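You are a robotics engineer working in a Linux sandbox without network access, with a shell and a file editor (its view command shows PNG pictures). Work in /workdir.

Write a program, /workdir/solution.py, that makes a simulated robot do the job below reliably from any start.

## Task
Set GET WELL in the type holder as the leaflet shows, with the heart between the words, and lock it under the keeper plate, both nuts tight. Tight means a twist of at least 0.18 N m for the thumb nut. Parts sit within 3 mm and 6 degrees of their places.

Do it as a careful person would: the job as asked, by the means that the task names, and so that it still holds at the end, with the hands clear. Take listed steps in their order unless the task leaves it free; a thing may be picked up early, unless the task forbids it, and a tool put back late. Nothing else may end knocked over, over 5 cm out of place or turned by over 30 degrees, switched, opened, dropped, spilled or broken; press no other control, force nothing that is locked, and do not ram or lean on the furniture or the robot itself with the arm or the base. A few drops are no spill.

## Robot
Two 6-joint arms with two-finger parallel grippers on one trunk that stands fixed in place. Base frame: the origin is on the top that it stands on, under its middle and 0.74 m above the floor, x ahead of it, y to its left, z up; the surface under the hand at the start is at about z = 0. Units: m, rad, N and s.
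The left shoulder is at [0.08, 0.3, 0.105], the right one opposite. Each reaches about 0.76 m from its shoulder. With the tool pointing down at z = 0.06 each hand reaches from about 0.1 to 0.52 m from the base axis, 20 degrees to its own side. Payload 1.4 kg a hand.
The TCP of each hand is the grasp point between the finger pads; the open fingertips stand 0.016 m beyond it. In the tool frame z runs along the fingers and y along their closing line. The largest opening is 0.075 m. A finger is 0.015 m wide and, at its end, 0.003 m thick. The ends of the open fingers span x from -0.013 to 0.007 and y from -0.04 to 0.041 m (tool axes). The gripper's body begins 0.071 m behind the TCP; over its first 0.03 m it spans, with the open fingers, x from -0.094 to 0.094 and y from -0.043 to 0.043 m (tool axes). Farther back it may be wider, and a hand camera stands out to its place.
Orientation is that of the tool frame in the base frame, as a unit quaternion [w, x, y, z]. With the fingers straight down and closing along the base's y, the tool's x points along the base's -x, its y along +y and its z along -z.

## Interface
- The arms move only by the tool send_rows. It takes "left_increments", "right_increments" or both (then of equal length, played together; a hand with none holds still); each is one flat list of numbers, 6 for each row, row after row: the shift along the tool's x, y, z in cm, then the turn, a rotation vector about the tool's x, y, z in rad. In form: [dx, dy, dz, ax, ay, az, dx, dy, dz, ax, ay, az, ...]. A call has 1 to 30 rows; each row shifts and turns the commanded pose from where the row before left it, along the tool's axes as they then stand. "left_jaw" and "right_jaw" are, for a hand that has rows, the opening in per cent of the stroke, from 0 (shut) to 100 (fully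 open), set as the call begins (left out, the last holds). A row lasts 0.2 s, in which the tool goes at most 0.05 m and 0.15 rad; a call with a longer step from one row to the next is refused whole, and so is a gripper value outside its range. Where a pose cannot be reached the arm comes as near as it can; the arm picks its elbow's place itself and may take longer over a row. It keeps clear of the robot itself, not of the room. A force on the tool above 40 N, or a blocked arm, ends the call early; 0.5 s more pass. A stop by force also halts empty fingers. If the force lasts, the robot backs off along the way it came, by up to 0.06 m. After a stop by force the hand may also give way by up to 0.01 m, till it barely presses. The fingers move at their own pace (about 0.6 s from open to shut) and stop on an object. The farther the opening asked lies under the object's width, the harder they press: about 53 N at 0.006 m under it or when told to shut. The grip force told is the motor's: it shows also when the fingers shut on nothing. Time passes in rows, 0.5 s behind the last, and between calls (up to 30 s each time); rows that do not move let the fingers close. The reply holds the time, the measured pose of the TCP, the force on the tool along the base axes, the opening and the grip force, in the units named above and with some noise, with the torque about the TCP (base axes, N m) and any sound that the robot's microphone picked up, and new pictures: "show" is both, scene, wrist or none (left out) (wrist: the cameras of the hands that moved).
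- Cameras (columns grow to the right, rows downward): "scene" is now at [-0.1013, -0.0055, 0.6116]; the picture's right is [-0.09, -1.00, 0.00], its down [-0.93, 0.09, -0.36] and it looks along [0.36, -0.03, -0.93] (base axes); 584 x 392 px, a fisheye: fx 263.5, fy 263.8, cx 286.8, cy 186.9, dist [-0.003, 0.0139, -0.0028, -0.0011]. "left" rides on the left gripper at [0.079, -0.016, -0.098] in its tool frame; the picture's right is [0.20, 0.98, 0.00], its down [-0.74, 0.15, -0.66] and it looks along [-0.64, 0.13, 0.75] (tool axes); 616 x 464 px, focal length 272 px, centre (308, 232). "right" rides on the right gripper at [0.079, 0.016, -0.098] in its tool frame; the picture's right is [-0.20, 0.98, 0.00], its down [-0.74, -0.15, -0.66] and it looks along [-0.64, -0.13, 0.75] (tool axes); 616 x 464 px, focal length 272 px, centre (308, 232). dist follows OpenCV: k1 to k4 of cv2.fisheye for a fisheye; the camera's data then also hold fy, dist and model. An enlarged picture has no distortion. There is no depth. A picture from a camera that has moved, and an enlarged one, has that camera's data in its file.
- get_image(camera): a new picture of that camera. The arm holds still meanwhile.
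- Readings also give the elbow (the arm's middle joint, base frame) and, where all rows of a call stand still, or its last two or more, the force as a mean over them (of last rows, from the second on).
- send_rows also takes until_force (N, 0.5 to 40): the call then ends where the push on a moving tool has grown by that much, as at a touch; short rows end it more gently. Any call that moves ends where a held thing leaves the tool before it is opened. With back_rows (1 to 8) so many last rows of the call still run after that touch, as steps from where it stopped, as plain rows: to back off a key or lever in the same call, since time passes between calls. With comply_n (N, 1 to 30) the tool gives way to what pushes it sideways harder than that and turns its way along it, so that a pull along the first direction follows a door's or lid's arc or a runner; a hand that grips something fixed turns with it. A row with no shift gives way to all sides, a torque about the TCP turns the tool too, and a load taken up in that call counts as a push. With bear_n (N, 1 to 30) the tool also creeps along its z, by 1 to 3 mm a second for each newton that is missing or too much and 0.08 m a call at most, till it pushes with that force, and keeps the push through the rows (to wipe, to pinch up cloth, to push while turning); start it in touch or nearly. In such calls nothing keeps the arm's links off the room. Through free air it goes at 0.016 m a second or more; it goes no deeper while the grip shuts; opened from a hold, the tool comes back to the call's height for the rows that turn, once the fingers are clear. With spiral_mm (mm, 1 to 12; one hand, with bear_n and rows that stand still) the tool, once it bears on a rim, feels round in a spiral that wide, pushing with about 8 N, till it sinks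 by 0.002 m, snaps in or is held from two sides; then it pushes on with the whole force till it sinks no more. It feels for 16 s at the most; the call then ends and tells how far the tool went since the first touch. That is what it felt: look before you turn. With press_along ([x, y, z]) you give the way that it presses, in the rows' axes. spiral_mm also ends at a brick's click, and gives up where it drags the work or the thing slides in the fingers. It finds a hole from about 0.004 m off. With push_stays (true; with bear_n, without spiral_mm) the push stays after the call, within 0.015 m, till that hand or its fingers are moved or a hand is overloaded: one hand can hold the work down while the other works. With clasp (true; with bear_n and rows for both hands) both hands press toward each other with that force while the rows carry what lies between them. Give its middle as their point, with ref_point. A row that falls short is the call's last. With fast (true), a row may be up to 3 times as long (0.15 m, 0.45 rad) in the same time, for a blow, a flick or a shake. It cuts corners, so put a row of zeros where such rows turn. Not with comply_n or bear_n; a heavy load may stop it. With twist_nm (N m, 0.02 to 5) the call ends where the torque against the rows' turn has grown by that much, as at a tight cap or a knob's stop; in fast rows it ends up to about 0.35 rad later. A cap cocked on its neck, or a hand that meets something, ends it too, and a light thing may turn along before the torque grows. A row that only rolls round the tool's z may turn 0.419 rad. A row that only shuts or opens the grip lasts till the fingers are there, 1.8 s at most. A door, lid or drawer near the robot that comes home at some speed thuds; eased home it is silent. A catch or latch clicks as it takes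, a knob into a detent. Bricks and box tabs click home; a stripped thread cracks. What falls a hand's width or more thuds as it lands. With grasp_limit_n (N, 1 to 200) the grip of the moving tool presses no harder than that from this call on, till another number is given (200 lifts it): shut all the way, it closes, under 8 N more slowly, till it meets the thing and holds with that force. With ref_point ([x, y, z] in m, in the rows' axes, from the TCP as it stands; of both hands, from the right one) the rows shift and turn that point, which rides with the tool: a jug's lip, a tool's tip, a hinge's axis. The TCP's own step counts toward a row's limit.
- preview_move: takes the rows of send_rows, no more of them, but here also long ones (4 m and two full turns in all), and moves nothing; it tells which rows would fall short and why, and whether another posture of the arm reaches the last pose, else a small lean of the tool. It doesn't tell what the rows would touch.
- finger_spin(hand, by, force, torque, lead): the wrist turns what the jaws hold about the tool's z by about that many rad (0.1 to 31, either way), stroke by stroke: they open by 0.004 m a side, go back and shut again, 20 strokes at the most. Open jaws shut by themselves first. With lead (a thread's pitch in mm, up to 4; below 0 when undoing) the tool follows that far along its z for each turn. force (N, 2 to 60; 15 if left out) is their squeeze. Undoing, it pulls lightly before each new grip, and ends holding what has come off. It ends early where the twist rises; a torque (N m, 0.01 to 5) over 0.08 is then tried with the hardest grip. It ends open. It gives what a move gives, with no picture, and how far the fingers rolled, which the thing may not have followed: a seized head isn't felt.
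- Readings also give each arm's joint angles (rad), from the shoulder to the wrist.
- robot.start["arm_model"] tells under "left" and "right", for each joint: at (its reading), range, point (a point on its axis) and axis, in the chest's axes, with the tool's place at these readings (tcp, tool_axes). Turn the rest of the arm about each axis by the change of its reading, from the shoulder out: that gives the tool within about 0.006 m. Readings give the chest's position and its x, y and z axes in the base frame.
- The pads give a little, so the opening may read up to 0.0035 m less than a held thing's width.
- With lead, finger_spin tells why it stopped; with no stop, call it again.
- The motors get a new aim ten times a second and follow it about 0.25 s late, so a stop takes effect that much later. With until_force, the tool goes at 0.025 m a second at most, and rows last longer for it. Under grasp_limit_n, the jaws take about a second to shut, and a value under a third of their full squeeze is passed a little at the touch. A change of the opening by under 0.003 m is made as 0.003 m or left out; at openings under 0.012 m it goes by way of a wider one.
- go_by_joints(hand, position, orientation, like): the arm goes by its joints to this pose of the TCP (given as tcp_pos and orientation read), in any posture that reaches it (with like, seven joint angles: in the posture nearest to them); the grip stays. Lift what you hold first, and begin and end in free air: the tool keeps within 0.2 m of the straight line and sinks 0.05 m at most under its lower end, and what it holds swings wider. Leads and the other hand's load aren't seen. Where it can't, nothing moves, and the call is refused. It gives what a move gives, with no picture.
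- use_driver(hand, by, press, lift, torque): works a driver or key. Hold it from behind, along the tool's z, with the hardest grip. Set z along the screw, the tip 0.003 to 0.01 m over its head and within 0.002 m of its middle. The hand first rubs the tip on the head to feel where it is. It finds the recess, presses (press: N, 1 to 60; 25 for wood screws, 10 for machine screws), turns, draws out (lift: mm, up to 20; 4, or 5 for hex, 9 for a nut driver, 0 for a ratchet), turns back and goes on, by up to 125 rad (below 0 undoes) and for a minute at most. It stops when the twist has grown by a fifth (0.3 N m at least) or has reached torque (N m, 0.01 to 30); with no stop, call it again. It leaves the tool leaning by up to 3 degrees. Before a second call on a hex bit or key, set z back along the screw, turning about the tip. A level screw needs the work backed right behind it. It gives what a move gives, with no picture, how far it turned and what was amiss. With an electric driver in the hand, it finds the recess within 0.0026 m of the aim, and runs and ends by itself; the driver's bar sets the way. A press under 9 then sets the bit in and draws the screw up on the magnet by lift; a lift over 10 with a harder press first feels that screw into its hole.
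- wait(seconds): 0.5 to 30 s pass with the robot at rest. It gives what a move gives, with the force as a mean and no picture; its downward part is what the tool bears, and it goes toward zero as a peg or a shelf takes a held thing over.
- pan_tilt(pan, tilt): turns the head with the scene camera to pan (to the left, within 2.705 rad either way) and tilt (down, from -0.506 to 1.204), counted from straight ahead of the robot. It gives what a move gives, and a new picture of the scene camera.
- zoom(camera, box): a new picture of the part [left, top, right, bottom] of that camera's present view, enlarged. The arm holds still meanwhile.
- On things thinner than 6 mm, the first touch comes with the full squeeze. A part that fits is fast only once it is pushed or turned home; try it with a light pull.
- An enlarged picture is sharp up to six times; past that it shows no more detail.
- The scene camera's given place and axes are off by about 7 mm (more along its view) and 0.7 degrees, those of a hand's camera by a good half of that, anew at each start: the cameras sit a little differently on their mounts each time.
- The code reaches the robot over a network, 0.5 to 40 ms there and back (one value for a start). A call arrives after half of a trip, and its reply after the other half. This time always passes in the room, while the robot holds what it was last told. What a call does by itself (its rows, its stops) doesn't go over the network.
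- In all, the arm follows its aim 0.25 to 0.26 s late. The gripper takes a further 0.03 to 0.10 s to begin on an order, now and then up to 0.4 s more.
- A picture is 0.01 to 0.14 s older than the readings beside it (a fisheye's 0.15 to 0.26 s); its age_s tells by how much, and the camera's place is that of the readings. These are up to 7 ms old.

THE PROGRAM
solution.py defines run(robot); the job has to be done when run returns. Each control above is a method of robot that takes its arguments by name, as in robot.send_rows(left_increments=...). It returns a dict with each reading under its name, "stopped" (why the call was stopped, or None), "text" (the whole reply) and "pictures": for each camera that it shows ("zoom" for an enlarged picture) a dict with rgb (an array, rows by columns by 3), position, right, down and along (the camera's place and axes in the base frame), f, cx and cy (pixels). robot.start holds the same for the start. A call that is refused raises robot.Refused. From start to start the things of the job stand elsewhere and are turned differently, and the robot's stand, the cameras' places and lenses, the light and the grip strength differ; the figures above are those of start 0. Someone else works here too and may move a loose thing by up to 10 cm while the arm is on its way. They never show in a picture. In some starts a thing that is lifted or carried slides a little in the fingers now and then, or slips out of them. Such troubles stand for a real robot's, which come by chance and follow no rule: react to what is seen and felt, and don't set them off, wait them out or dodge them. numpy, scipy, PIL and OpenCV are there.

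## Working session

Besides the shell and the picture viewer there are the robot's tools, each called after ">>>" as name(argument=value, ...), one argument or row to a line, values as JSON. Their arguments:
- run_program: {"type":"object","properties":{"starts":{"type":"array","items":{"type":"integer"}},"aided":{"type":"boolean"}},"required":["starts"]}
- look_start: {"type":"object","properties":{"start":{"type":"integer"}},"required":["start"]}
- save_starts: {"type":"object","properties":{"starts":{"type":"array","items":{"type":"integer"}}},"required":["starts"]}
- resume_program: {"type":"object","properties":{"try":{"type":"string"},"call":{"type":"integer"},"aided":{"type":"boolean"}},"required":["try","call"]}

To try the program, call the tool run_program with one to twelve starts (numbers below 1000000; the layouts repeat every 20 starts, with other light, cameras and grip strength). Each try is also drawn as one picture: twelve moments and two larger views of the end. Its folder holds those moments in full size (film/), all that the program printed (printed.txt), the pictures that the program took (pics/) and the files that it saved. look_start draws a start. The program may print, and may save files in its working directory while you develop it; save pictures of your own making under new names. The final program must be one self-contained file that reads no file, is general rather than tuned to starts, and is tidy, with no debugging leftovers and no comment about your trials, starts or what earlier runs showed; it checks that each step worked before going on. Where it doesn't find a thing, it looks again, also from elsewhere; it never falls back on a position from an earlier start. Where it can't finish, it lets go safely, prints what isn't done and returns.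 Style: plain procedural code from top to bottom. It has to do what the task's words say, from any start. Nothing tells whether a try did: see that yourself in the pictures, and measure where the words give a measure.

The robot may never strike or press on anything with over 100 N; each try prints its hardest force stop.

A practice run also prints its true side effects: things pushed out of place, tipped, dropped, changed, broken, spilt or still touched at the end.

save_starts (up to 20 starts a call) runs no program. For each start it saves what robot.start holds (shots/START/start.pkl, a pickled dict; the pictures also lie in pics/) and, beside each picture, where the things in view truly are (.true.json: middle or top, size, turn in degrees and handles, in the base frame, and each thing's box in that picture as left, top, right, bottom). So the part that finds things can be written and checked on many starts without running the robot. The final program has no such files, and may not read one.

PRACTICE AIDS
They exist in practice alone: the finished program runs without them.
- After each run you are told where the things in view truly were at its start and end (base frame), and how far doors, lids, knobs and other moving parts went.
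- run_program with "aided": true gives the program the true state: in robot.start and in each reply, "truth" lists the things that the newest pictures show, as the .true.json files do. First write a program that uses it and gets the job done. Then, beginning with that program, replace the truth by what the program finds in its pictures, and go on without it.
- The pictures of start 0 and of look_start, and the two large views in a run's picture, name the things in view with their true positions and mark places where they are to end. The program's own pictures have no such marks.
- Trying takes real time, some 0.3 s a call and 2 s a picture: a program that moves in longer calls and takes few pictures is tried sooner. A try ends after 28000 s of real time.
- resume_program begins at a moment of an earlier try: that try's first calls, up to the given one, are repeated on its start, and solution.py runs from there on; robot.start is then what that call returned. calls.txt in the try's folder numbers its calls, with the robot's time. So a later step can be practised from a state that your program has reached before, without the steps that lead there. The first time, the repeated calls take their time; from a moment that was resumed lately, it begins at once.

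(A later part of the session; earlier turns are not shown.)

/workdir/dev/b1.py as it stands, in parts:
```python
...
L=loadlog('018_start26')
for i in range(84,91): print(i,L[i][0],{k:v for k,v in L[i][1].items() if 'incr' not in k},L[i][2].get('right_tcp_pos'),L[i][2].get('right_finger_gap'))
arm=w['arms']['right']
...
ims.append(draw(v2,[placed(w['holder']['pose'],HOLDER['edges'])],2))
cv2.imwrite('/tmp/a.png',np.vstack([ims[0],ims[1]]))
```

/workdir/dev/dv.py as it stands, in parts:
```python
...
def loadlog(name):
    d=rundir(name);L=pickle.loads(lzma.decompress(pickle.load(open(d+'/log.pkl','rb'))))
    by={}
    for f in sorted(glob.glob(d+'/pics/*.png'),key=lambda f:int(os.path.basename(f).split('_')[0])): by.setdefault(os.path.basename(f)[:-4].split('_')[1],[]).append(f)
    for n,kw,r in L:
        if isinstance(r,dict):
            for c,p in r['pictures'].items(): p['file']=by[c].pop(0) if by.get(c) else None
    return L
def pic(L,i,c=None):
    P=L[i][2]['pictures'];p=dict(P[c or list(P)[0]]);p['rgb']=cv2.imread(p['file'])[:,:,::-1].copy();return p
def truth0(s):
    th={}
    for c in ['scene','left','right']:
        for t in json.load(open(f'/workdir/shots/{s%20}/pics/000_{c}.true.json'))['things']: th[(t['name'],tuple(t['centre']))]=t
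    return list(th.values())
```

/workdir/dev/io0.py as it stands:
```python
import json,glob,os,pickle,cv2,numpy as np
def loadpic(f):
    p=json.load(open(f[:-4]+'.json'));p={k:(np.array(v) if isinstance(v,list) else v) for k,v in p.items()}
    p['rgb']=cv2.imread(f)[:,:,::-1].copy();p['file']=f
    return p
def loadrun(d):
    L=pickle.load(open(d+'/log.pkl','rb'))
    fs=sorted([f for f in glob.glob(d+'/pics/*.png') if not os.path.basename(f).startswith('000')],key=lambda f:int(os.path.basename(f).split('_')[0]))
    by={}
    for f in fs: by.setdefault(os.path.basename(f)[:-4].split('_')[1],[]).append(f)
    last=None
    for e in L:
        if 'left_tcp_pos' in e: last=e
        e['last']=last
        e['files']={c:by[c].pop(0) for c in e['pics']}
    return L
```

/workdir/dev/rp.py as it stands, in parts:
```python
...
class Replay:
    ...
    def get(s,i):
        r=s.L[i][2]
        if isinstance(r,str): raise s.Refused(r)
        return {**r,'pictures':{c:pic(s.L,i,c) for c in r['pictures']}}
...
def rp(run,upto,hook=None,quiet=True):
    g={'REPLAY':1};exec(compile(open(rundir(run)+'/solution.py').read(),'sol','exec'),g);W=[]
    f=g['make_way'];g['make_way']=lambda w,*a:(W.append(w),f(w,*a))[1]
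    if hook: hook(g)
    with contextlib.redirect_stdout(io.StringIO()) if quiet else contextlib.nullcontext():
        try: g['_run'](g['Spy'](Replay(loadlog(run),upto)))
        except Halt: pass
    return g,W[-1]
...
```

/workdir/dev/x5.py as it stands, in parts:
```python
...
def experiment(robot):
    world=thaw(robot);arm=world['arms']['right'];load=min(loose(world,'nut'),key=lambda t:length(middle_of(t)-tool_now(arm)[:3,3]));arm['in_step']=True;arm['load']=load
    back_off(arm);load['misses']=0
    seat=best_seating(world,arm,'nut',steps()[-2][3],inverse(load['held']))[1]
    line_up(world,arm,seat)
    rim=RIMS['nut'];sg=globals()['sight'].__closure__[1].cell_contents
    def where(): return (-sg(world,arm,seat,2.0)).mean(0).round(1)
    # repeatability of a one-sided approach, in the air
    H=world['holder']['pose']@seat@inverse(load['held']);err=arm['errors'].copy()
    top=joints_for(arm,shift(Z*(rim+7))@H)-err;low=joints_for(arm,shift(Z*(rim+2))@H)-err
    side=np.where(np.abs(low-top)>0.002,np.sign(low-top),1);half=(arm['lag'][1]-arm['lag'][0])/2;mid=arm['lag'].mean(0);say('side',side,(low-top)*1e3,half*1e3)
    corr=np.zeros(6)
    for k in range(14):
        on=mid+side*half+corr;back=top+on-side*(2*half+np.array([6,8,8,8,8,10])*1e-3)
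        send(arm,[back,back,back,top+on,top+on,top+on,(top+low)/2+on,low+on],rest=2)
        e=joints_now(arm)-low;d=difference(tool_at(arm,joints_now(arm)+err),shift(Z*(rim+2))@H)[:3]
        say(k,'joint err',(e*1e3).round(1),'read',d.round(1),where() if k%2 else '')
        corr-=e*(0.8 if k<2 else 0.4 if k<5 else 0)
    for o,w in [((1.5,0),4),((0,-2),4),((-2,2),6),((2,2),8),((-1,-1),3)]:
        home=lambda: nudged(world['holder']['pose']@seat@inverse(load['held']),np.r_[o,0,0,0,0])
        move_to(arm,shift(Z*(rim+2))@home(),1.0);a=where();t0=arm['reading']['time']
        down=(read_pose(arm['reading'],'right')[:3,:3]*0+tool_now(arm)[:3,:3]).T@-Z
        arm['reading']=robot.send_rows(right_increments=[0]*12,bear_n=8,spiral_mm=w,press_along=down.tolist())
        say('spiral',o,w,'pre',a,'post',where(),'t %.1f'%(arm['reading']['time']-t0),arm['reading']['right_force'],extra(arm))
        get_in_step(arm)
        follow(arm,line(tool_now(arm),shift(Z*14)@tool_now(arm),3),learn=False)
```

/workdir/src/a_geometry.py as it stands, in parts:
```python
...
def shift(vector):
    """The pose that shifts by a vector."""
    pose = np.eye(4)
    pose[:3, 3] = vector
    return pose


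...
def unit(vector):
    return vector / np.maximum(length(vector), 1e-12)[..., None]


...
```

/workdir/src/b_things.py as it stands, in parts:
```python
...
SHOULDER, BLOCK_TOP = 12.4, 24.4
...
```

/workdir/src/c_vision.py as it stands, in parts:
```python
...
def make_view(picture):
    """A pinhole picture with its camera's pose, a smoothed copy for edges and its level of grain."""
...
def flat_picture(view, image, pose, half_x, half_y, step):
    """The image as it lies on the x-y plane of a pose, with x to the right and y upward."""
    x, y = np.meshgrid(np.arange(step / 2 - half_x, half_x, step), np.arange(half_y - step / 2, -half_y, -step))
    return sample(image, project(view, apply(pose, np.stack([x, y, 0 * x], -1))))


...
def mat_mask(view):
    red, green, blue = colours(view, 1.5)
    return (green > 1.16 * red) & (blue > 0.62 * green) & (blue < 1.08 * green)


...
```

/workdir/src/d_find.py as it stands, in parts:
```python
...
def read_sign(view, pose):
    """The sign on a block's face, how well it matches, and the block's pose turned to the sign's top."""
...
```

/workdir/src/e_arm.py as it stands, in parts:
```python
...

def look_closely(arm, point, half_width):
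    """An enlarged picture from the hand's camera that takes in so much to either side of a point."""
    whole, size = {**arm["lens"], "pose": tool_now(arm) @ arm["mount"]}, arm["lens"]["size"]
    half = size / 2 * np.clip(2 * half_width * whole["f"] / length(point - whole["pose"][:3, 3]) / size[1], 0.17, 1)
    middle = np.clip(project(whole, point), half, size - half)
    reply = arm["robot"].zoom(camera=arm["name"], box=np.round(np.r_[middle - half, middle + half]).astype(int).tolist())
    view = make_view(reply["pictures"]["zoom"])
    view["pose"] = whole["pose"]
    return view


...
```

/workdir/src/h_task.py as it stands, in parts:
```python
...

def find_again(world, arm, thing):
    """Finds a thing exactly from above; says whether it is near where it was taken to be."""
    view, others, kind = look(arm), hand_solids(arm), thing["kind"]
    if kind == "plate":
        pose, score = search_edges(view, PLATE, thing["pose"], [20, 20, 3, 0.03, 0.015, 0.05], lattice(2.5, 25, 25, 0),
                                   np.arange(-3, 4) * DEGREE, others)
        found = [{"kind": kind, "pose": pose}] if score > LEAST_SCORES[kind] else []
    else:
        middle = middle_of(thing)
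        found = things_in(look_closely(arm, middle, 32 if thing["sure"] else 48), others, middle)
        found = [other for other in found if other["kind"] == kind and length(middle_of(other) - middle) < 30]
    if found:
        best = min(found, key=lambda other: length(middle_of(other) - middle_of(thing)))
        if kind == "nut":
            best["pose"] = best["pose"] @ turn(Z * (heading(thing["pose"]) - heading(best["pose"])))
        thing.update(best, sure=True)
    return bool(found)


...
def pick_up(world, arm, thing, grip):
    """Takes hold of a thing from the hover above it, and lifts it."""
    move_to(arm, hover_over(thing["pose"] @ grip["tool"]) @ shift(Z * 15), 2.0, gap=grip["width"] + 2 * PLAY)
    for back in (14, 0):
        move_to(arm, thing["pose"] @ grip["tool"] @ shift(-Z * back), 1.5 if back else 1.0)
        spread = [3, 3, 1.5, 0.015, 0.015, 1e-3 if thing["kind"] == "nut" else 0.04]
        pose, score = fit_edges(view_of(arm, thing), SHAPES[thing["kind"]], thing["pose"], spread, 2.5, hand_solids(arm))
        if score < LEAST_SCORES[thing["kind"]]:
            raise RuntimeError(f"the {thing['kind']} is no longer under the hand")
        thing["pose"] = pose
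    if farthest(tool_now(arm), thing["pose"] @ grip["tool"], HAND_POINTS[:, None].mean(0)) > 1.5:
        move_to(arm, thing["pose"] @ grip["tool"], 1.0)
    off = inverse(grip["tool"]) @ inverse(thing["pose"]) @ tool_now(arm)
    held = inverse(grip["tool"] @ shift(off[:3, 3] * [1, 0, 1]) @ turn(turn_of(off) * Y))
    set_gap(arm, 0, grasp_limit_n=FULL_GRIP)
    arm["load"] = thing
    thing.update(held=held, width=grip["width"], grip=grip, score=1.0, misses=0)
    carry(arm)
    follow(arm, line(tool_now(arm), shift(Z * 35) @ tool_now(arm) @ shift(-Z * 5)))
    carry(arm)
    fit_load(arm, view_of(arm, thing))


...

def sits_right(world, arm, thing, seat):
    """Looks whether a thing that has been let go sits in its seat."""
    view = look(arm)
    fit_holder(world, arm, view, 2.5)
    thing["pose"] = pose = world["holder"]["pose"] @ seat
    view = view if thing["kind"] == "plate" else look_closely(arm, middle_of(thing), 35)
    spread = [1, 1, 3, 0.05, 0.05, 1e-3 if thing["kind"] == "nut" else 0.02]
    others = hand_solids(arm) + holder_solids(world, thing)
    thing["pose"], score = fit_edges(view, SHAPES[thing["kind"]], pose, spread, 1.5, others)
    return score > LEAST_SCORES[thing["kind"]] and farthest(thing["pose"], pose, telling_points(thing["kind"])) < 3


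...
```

```bash
cd /workdir/dev && cat > b2.py <<'E'
from dv import *
import sys
L=loadlog(sys.argv[1]);ims=[]
for i in map(int,sys.argv[2:]):
    while not (isinstance(L[i][2],dict) and L[i][2]['pictures']): i-=1
    p=pic(L,i);im=(255*(p['rgb'][:,:,::-1]/255.)**0.75).astype('u1');im=cv2.resize(im,(480,362),interpolation=cv2.INTER_AREA);cv2.putText(im,str(i),(5,22),0,0.8,(0,0,255),2);ims.append(im)
while len(ims)%3: ims.append(0*ims[0])
cv2.imwrite('/tmp/a.png',np.vstack([np.hstack(ims[k:k+3]) for k in range(0,len(ims),3)]))
E
python b2.py 018_start28 443 466 469 470 482 483 509 513 530 543 547 567; sed -n 468,480p ../runs/018_start28/calls.txt | cut -c1-260
```

```text
468 515.6 s send_rows
469 515.6 s get_image
470 515.6 s zoom
471 517.0 s send_rows
472 517.9 s send_rows
473 518.8 s send_rows
474 519.7 s send_rows
475 520.6 s send_rows
476 523.4 s send_rows
477 524.9 s send_rows
478 526.4 s send_rows
479 526.6 s preview_move
480 530.9 s send_rows
```

View /tmp/a.png

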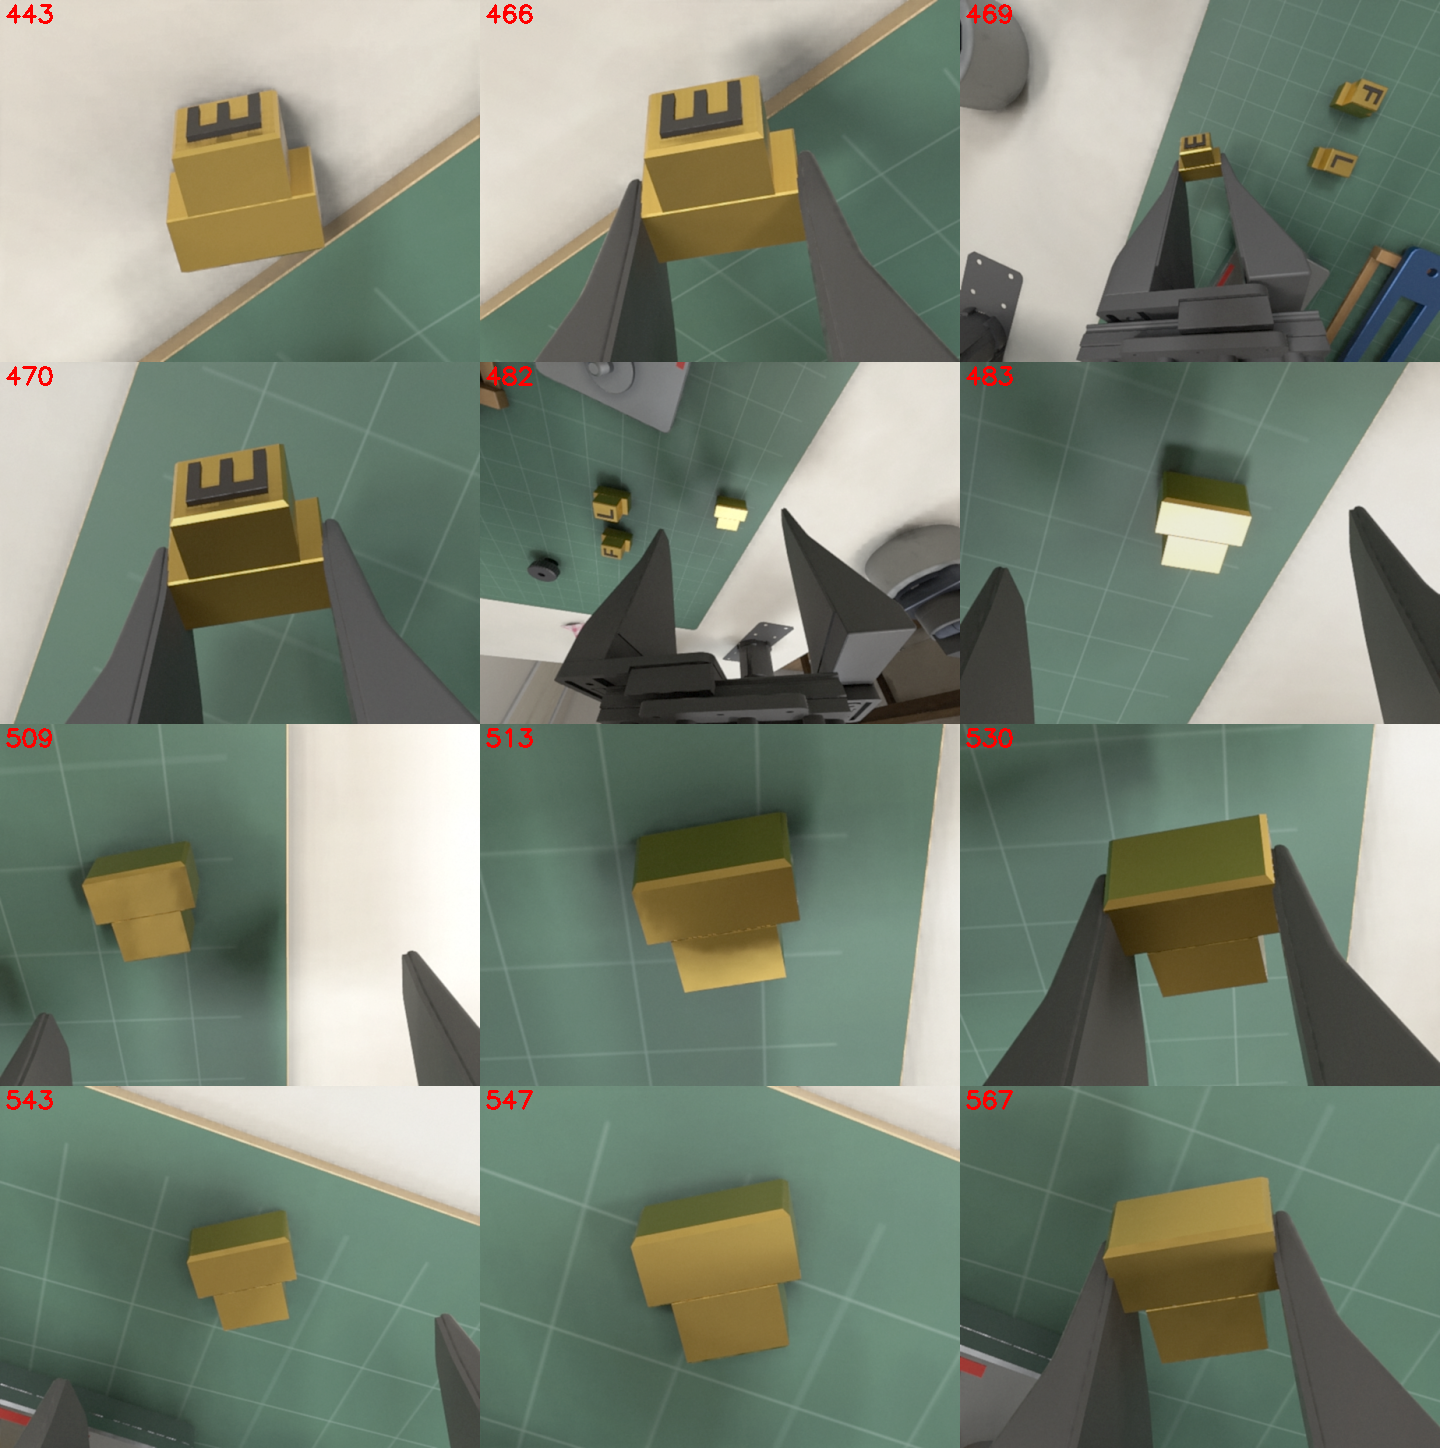

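```bash
cd /workdir && for d in runs/0{08,09,10,18}_*; do echo "$d picks $(grep -c ' picked ' $d/printed.txt) slips $(grep -c 'left the tool\|left the fingers' $d/printed.txt) slid $(grep -c 'has slid' $d/printed.txt) $(grep '^calls' $d/printed.txt)"; done; grep -v '^$' runs/018_start22/printed.txt | cut -c1-190 | grep -v ' sight \| things ' | sed -n 3,50p
```

```text
runs/008_start0 picks 0 slips 0 slid 0 calls 178 cpu 6
runs/008_start12 picks 0 slips 0 slid 0 calls 186 cpu 6
runs/008_start9 picks 0 slips 0 slid 0 calls 159 cpu 5
runs/009_start10 picks 0 slips 0 slid 0 calls 27 cpu 0
runs/009_start11 picks 0 slips 0 slid 0 calls 27 cpu 0
runs/009_start12 picks 0 slips 0 slid 0 calls 27 cpu 0
runs/009_start18 picks 0 slips 0 slid 0 calls 27 cpu 0
runs/009_start2 picks 0 slips 0 slid 0 calls 27 cpu 0
runs/009_start8 picks 0 slips 0 slid 0 calls 27 cpu 0
runs/010_start3 picks 18 slips 0 slid 1 calls 947 cpu 62
runs/010_start6 picks 0 slips 0 slid 0 calls 647 cpu 287
runs/018_start22 picks 6 slips 2 slid 0 calls 328 cpu 33
runs/018_start26 picks 1 slips 0 slid 0 calls 97 cpu 14
runs/018_start28 picks 25 slips 2 slid 0 calls 1024 cpu 81
runs/018_start30 picks 2 slips 0 slid 0 calls 353 cpu 24
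[55] holder (312.1 -63.1 23.0 yaw -83.9 tilt 0.2) h0.68
[56] grip block:G (162.1 111.9 4.4 yaw -104.6 tilt 0.3) right w 18 set lean 12 previews 1
[59]  found True block:G (164.4 117.4 0.4 yaw -104.5 tilt 0.5) m 2.22 0.85 b0.37
[74]  picked 15 gap 17.3 held off [-0.2 -0.   1.4] [-0.   0.2 -0.2] b0.86 b0.87 b0.89
[88]  sits True [0.1 0.5 0.2 0.1 0.2 0.2] h0.83 b0.92
[89] grip block:E (215.2 170.7 8.2 yaw -61.4 tilt 0.1) right w 18 relay lean 22 previews 1
[92]  found True block:E (216.1 176.0 6.1 yaw -61.3 tilt 0.0) m 2.22 0.79 b0.38
[98]    move_to off 5 2.7/1.5 elbow 0.99
[105]  picked 13 gap 16.9 held off [-0.1 -0.1 -1.2] [-0.2  0.1 -0.2] b0.83 b0.85 b0.77 b0.77 b0.77 b0.77 b0.69 b0.67 b0.61 b0.76 b0.67 b0.77
[106]  spot (343.1 -348.9 5.1 yaw -120.3 tilt 0.6)
[113]  laid 8
[114] grip block:E (158.0 -294.0 2.5 yaw 27.5 tilt 0.4) right w 16 relay lean 22 previews 1
[118]  found True block:E (163.8 -287.6 0.4 yaw 30.0 tilt 0.0) m 2.28 0.93 b0.44
[127]  picked 9 gap 15.5 held off [0.3 0.1 0.8] [ 0.3 -0.  -0.1] b0.88 b0.79 b0.86
[128]  spot (247.1 -173.1 5.1 yaw -120.2 tilt 0.6)
[132]  spot (263.0 -317.1 5.1 yaw 179.8 tilt 0.6)
[135]  spot (391.0 -253.1 5.1 yaw -150.2 tilt 0.6)
[143]    move_to off 5 7.3/2.0 elbow 2.04
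[146]  laid 19
[147] grip block:E (384.6 -257.4 6.0 yaw -150.6 tilt 0.0) right w 18 set lean 12 previews 1
[150]  found True block:E (384.9 -256.9 6.4 yaw -152.4 tilt 0.1) m 2.23 0.83 b0.28
[165]  picked 15 gap 16.9 held off [-0.7 -0.  -0.7] [-0.   0.2 -0.3] b0.84 b0.86 b0.90
[184]  sits True [ 0.2  0.1 -0.1  0.   0.2  0.4] h0.83 b0.91
[187] grip block:T (287.7 282.9 7.2 yaw 158.8 tilt 0.3) left w 18 relay lean 0 previews 3
[190]  found True block:T (283.7 283.5 5.8 yaw 158.7 tilt 0.1) m 2.31 0.93 b0.31
[198]  picked 8 gap 17.3 held off [-0.8 -0.  -0.2] [ 0.2 -0.7  0.2] b0.85 b0.89 b0.91
[199]  spot (246.8 99.0 5.1 yaw -149.8 tilt 0.7)
[207]  laid 9
[210] grip block:T (247.5 99.4 6.0 yaw -149.7 tilt 0.0) right w 18 set lean 12 previews 3
[214]  found True block:T (250.5 103.2 6.3 yaw -149.7 tilt 0.2) m 2.26 0.85 b0.39
[225]    move_to off 5 3.7/1.0 elbow 1.23
Trying the T in pocket 3 again, as the right arm stopped: stopped in row 4 (right hand): the held thing left the tool; the commanded pose is now the measured one.
[236] recovered b0.87 b0.87
[237] grip block:E (345.7 -348.4 6.0 yaw -120.0 tilt 0.0) right w 18 set lean 0 previews 1
[240]  found True block:E (345.6 -349.3 6.3 yaw -119.9 tilt 0.1) m 2.25 0.87 b0.29
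[253] grip block:T (247.1 99.4 12.3 yaw -152.5 tilt 89.5) right w 26 relay lean 34 previews 1
[257]  found True block:T (245.4 104.0 14.3 yaw -8.2 tilt 90.1) m 2.22 0.87 b0.62
[273]  picked 16 gap 25.2 held off [0.  0.  0.9] [ 0.1  0.3 -0.4] b0.88 b0.91 b0.89
[274]  spot (374.9 -257.3 7.9 yaw 89.7 tilt 20.3)
[278]  spot (262.9 -257.3 7.9 yaw 89.7 tilt 20.3)
[281]  spot (372.8 -432.7 7.9 yaw 59.7 tilt 20.3)
Trying the T in pocket 3 again, as the right arm stopped: stopped in row 4 (right hand): the held thing left the tool; the commanded pose is now the measured one.
[284] recovered 
Not done: the T in pocket 3, the heart in pocket 4, the W in pocket 5, the E in pocket 6, the L in pocket 7, the L in pocket 8, the keeper plate, the left nut, the right nut; the block is no
calls 328 cpu 33
```

```bash
cd /workdir/dev && cat > b3.py <<'E'
from dv import *
for run in ['018_start22','018_start28']:
    L=loadlog(run)
    t0=None
    for i,(n,kw,r) in enumerate(L):
        if not isinstance(r,dict): continue
        if kw.get('grasp_limit_n') : t0=r['time'];p0=r['right_tcp_pos']
        if r.get('stopped'): print(run,i,'t since grip %.1f'%(r['time']-t0),'from',p0,'at',r['right_tcp_pos'],'gap',r['right_finger_gap'],r['text'][:400].replace('\n',' | '))
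E
python b3.py
```

```text
018_start22 233 t since grip 1.4 from [0.2465, 0.0999, 0.0409] at [0.246, 0.0987, 0.079] gap 0.0 time: 295.3 | left_tcp_pos: [0.1327, 0.4959, 0.16] | left_orientation: [-0.007, -0.57, 0.822, 0.012] | left_force: [0.4, 0.4, 0.1] | left_ft_torque: [0.01, 0.01, 0.0] | left_finger_gap: 0.0281 | left_gripper_force: 0.0 | left_joint angles: [-1.196, -0.066, 0.0, 1.751, 1.456, 1.599, 0.016] | left_elbow: [0.0611, 0.3021, 0.3679] | right_tcp_pos: [0.246, 0.0987, 0.079] | right_orientation: [0.098, -0.282, 0.954, 0.031] | 
018_start22 282 t since grip 15.0 from [0.2335, 0.0971, 0.0295] at [0.2918, -0.2898, 0.0972] gap 0.0 time: 352.2 | left_tcp_pos: [0.133, 0.4962, 0.1598] | left_orientation: [-0.007, -0.57, 0.822, 0.012] | left_force: [-0.1, -0.2, -0.3] | left_ft_torque: [-0.01, 0.0, 0.01] | left_finger_gap: 0.0281 | left_gripper_force: 0.1 | left_joint angles: [-1.196, -0.066, 0.0, 1.752, 1.454, 1.599, 0.016] | left_elbow: [0.0611, 0.3021, 0.3679] | right_tcp_pos: [0.2918, -0.2898, 0.0972] | right_orientation: [-0.194, 0.684, 0.666,
018_start28 227 t since grip 4.1 from [0.0636, 0.0727, 0.0358] at [0.1876, 0.0255, 0.0931] gap 0.0 time: 265.3 | left_tcp_pos: [0.1425, 0.4922, 0.161] | left_orientation: [0.011, -0.602, 0.799, -0.01] | left_force: [0.2, -0.4, -0.3] | left_ft_torque: [0.04, 0.02, 0.01] | left_finger_gap: 0.075 | left_gripper_force: 0.2 | left_joint angles: [-1.206, -0.073, 0.0, 1.752, 1.454, 1.543, 0.084] | left_elbow: [0.06, 0.3011, 0.368] | right_tcp_pos: [0.1876, 0.0255, 0.0931] | right_orientation: [0.023, 0.753, -0.658, -0.01
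018_start28 764 t since grip 1.4 from [0.2199, -0.0568, 0.0285] at [0.2207, -0.0556, 0.0691] gap 0.0 time: 794.4 | left_tcp_pos: [0.1424, 0.4921, 0.1609] | left_orientation: [0.011, -0.601, 0.799, -0.01] | left_force: [0.1, -0.1, 1.2] | left_ft_torque: [-0.04, 0.01, 0.01] | left_finger_gap: 0.075 | left_gripper_force: 0.0 | left_joint angles: [-1.206, -0.073, 0.0, 1.754, 1.454, 1.543, 0.084] | left_elbow: [0.06, 0.3011, 0.368] | right_tcp_pos: [0.2207, -0.0556, 0.0691] | right_orientation: [-0.058, -0.261, 0.964, 0.
```

```bash
cd /workdir/dev && cat > b4.py <<'E'
from dv import *
L=loadlog('018_start22');ims=[]
for i in [131,134,137,277,280]:
    while L[i][0]!='get_image': i-=1
    v=make_view(pic(L,i));im=v['rgb'][:,:,::-1].copy();m=mat_mask(v);im2=im.copy();im2[~m]=im2[~m]//2+np.array([128,0,128],'u1')//2*2//2
    cv2.putText(im,str(i),(5,22),0,0.8,(0,0,255),2);ims.append(cv2.resize(np.vstack([im,im2]),None,fx=.5,fy=.5,interpolation=cv2.INTER_AREA))
cv2.imwrite('/tmp/a.png',np.hstack(ims))
for i in range(137,147):
    n,kw,r=L[i]
    if n=='send_rows': print(i,r['right_tcp_pos'],r['right_force'],r['right_joint angles'])
L=loadlog('018_start26');ims=[cv2.resize(pic(L,i)['rgb'][:,:,::-1],(308,308),interpolation=cv2.INTER_AREA) for i in range(39,49)]
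cv2.imwrite('/tmp/b.png',np.vstack([np.hstack(ims[5:][::-1]),np.hstack(ims[:5][::-1])]))
print([(t['name'],np.round(t['centre'],3)) for t in truth0(26)])
E
python b4.py; grep -v '^$' ../runs/018_start30/printed.txt | cut -c1-230 | grep -v ' sight \| things ' | sed -n 12,20p
```

```text
139 [0.3823, -0.2483, 0.0316] [0.1, -0.7, 0.9] [0.499, 0.262, 0.0, 2.051, 0.855, 1.998, -1.651]
140 [0.3839, -0.2481, 0.0318] [-2.2, -1.5, 0.0] [0.499, 0.265, 0.0, 2.049, 0.852, 2.004, -1.662]
141 [0.3841, -0.2482, 0.0319] [-4.1, -3.0, -1.0] [0.499, 0.265, 0.0, 2.049, 0.85, 2.005, -1.662]
142 [0.3841, -0.2482, 0.0318] [-4.3, -2.8, 0.7] [0.499, 0.269, 0.0, 2.046, 0.855, 2.005, -1.66]
143 [0.3839, -0.2486, 0.0319] [-5.8, -3.0, 0.3] [0.499, 0.272, 0.0, 2.04, 0.862, 2.005, -1.656]
144 [0.3836, -0.25, 0.029] [-3.0, -1.1, 3.9] [0.501, 0.274, 0.0, 2.054, 0.841, 2.018, -1.646]
145 [0.3891, -0.2485, 0.0277] [-1.2, -0.4, 2.0] [0.499, 0.274, 0.0, 2.066, 0.794, 2.026, -1.642]
146 [0.3899, -0.2269, 0.072] [-1.3, -1.3, -0.6] [0.56, 0.216, 0.0, 1.95, 0.948, 2.032, -1.552]
[('type holder', array([ 0.294, -0.201,  0.026])), ('letter g block', array([0.124, 0.055, 0.013])), ('letter t block', array([0.201, 0.103, 0.019])), ('letter w block', array([ 0.486, -0.212,  0.019])), ('letter e block', array([0.311, 0.028, 0.019])), ('letter l block', array([ 0.269, -0.568,  0.019])), ('letter l block', array([0.367, 0.113, 0.019])), ('keeper plate', array([ 0.425, -0.23 ,  0.018])), ('thumb nut', array([0.395, 0.04 , 0.015])), ('thumb nut', array([ 0.395, -0.5  ,  0.015])), ('plate rest', array([ 0.425, -0.23 ,  0.011])), ('gingham', array([0.298, 0.314, 0.024])), ('project board', array([ 0.475, -0.23 ,  0.003])), ('letter c block', array([ 0.32 , -0.43 ,  0.019])), ('leaflet', array([ 0.656, -0.23 ,  0.139])), ('letter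 f block', array([ 0.32 , -0.03 ,  0.019]))]
[104]  found True block:E (280.3 -423.8 6.3 yaw -83.7 tilt 0.1) m 2.25 0.93 b0.26
[114]  picked 10 gap 17.0 held off [ 0.1 -0.1  0.7] [-0.3 -0.   0.1] b0.87 b0.86 b0.90
[128]  sits True [-0.3  0.5  0.2 -0.2  0.2  0. ] h0.78 b0.62
[129] grip block:T (132.7 132.8 9.0 yaw -70.2 tilt 30.6) right w 18 set lean 31 previews 1
[133]  found True block:T (121.0 149.0 7.0 yaw -69.9 tilt 31.3) m 2.17 0.90 b0.36
[134] grip block:T (121.0 149.0 7.0 yaw -69.9 tilt 31.3) right w 18 set lean 31 previews 1
[137]  found True block:T (121.1 149.8 6.8 yaw -70.0 tilt 31.2) m 2.17 0.86 b0.38
Trying the T in pocket 3 again, as the right arm stopped: out of reach.
[144] recovered b0.68
```

View /tmp/a.png

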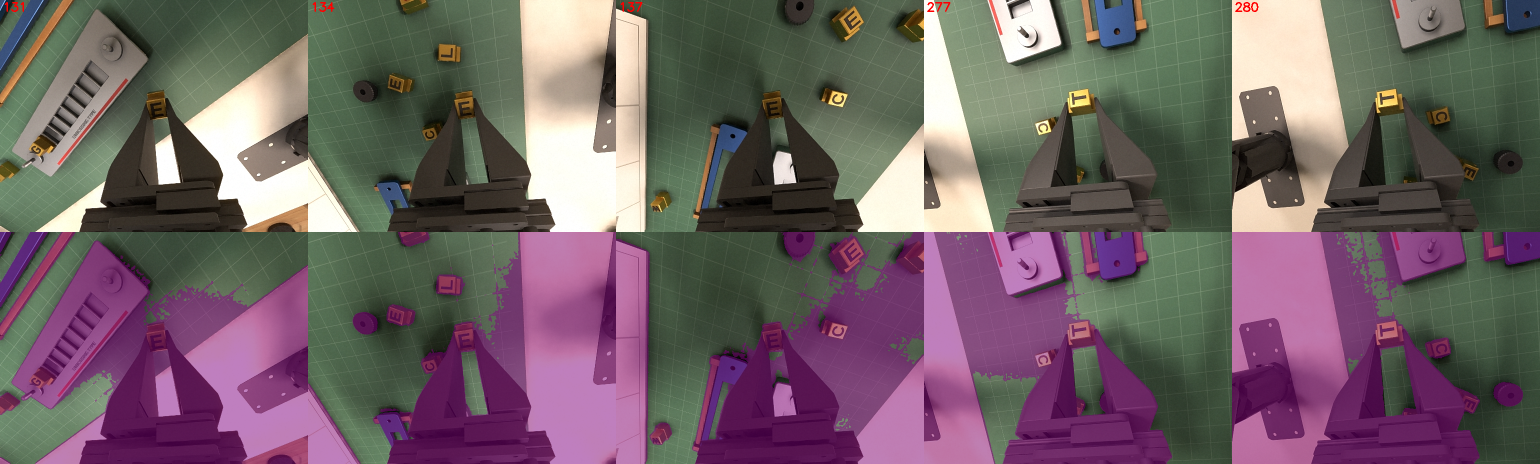

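View /tmp/b.png

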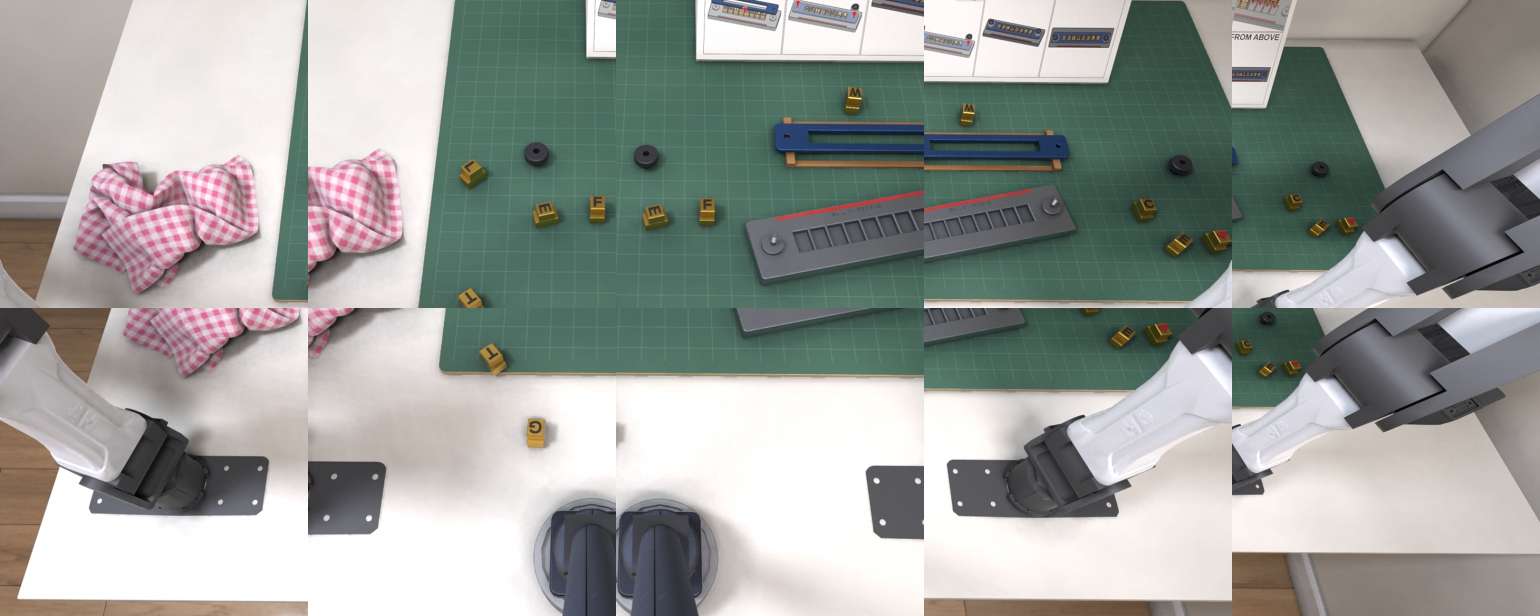

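```bash
cd /workdir/dev && cat > b5.py <<'E'
from dv import *
import matplotlib; matplotlib.use('Agg'); import matplotlib.pyplot as plt
fs=[]
for d in sorted(glob.glob('/workdir/runs/0*')):
    for c in ('left','right'):
        f=sorted(glob.glob(d+'/pics/*_%s.png'%c))
        fs+=f[1::max(1,len(f)//6)]
fs+=glob.glob('/workdir/shots/*/pics/000_*.png')
print(len(fs));H=0
for f in fs:
    r,g,b=np.log(np.moveaxis(cv2.GaussianBlur(cv2.imread(f)[:,:,::-1].astype('f4'),(0,0),1.5)+3,-1,0))
    ok=g>np.log(25)
    H=H+np.histogram2d((r-b)[ok],(g-(r+b)/2)[ok],bins=(200,150),range=((-2,2),(-.4,1.1)))[0]
plt.figure(figsize=(11,6));plt.imshow(np.log10(H.T+1),origin='lower',extent=(-2,2,-.4,1.1),aspect='auto',cmap='turbo',vmin=1);plt.colorbar();plt.xlabel('log R/B');plt.ylabel('greenness');plt.grid();plt.savefig('/tmp/a.png',dpi=90)
E
python b5.py
```

```text
Traceback (most recent call last):
  File "/workdir/dev/b5.py", line 2, in <module>
    import matplotlib; matplotlib.use('Agg'); import matplotlib.pyplot as plt
    ^^^^^^^^^^^^^^^^^
ModuleNotFoundError: No module named 'matplotlib'
```

View /tmp/a.png

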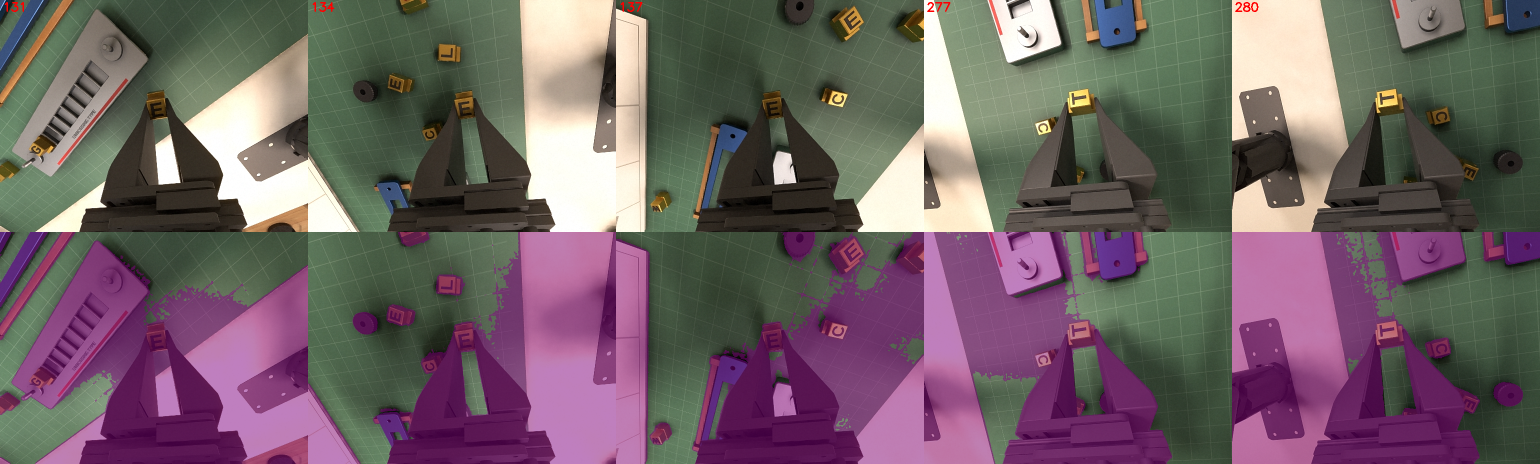

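```bash
cd /workdir/dev && sed -i '/matplotlib/d;/^plt/d' b5.py && cat >> b5.py <<'E'
im=cv2.applyColorMap((np.clip((np.log10(H.T[::-1]+1)-1)/5,0,1)*255).astype('u1'),cv2.COLORMAP_TURBO);im=cv2.resize(im,(1000,600),interpolation=cv2.INTER_NEAREST)
for x in np.arange(-1.5,2,.5): u=int((x+2)*250);im[:,u]=255;cv2.putText(im,'%.1f'%x,(u+2,595),0,.5,(255,255,255))
for y in np.arange(-.2,1.1,.2): u=int((1.1-y)*400);im[u]=255;cv2.putText(im,'%.1f'%y,(2,u-3),0,.5,(255,255,255))
cv2.imwrite('/tmp/c.png',im)
E
python b5.py
```

```text
291
```

View /tmp/c.png

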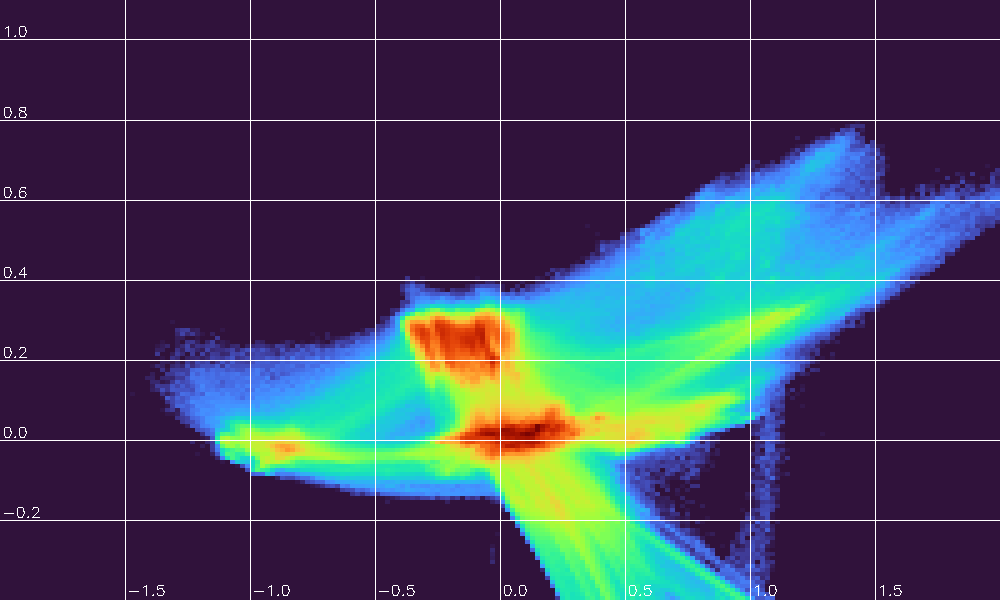

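```bash
cd /workdir/dev && cat > b6.py <<'E'
from rp import *
# collect all (view,pose) of find_again / sits_right / fit_load results
out=[]
for run in ['018_start22','018_start28','018_start30','018_start26','010_start3']:
    def hook(g):
        last={}
        f=g['look_closely']
        def lc(*a): last['v']=f(*a);return last['v']
        g['look_closely']=lc
        def keep(tag,t):
            if t['kind']=='block': out.append({'run':run,'call':len(g['LOG'])-1,'tag':tag,'sign':t['sign'],'pose':t['pose'].copy(),'view':{k:v for k,v in last['v'].items() if k not in('soft','rgb')}})
        g['watch']('find_again',lambda r,n,w,a,t:r and keep('found',t))
        g['watch']('pick_up',lambda r,n,w,a,t,gr:keep('held',t))
        g['watch']('sits_right',lambda r,n,w,a,t,s:keep('sits',t))
    try: rp(run,520 if '28' in run else 5000,hook)
    except Exception as e: print(run,repr(e))
pickle.dump(out,open('signs.pkl','wb'));print(len(out))
E
python b6.py; cat > b7.py <<'E'
from dv import *
out=pickle.load(open('signs.pkl','rb'));Ls={};ims=[]
for o in out:
    L=Ls.get(o['run']) or Ls.setdefault(o['run'],loadlog(o['run']))
    v=make_view(pic(L,o['call']));v['pose']=o['view']['pose']
    face=o['pose']@shift(Z*(BLOCK_TOP+.4));c=unit(v['pose'][:3,3]-face[:3,3])@face[:3,2]
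    if c<.3: continue
    s,m,p=read_sign(v,o['pose'])
    im=flat_picture(v,v['rgb'],face,9,10,.2)[:,:,::-1].copy();im=cv2.copyMakeBorder(im,0,26,0,2,0)
    cv2.putText(im,'%s %s%s %.2f'%(o['tag'][0],(s or '-')[0],'' if np.allclose(p,o['pose']) else '!',m),(0,111),0,.4,(255,255,255));cv2.putText(im,'%s c%.2f'%(o['call'],c),(0,123),0,.4,(255,255,255));ims.append(im)
while len(ims)%16: ims.append(0*ims[0])
cv2.imwrite('/tmp/a.png',np.vstack([np.hstack(ims[k:k+16]) for k in range(0,len(ims),16)]))
E
python b7.py
```

```text
120
```

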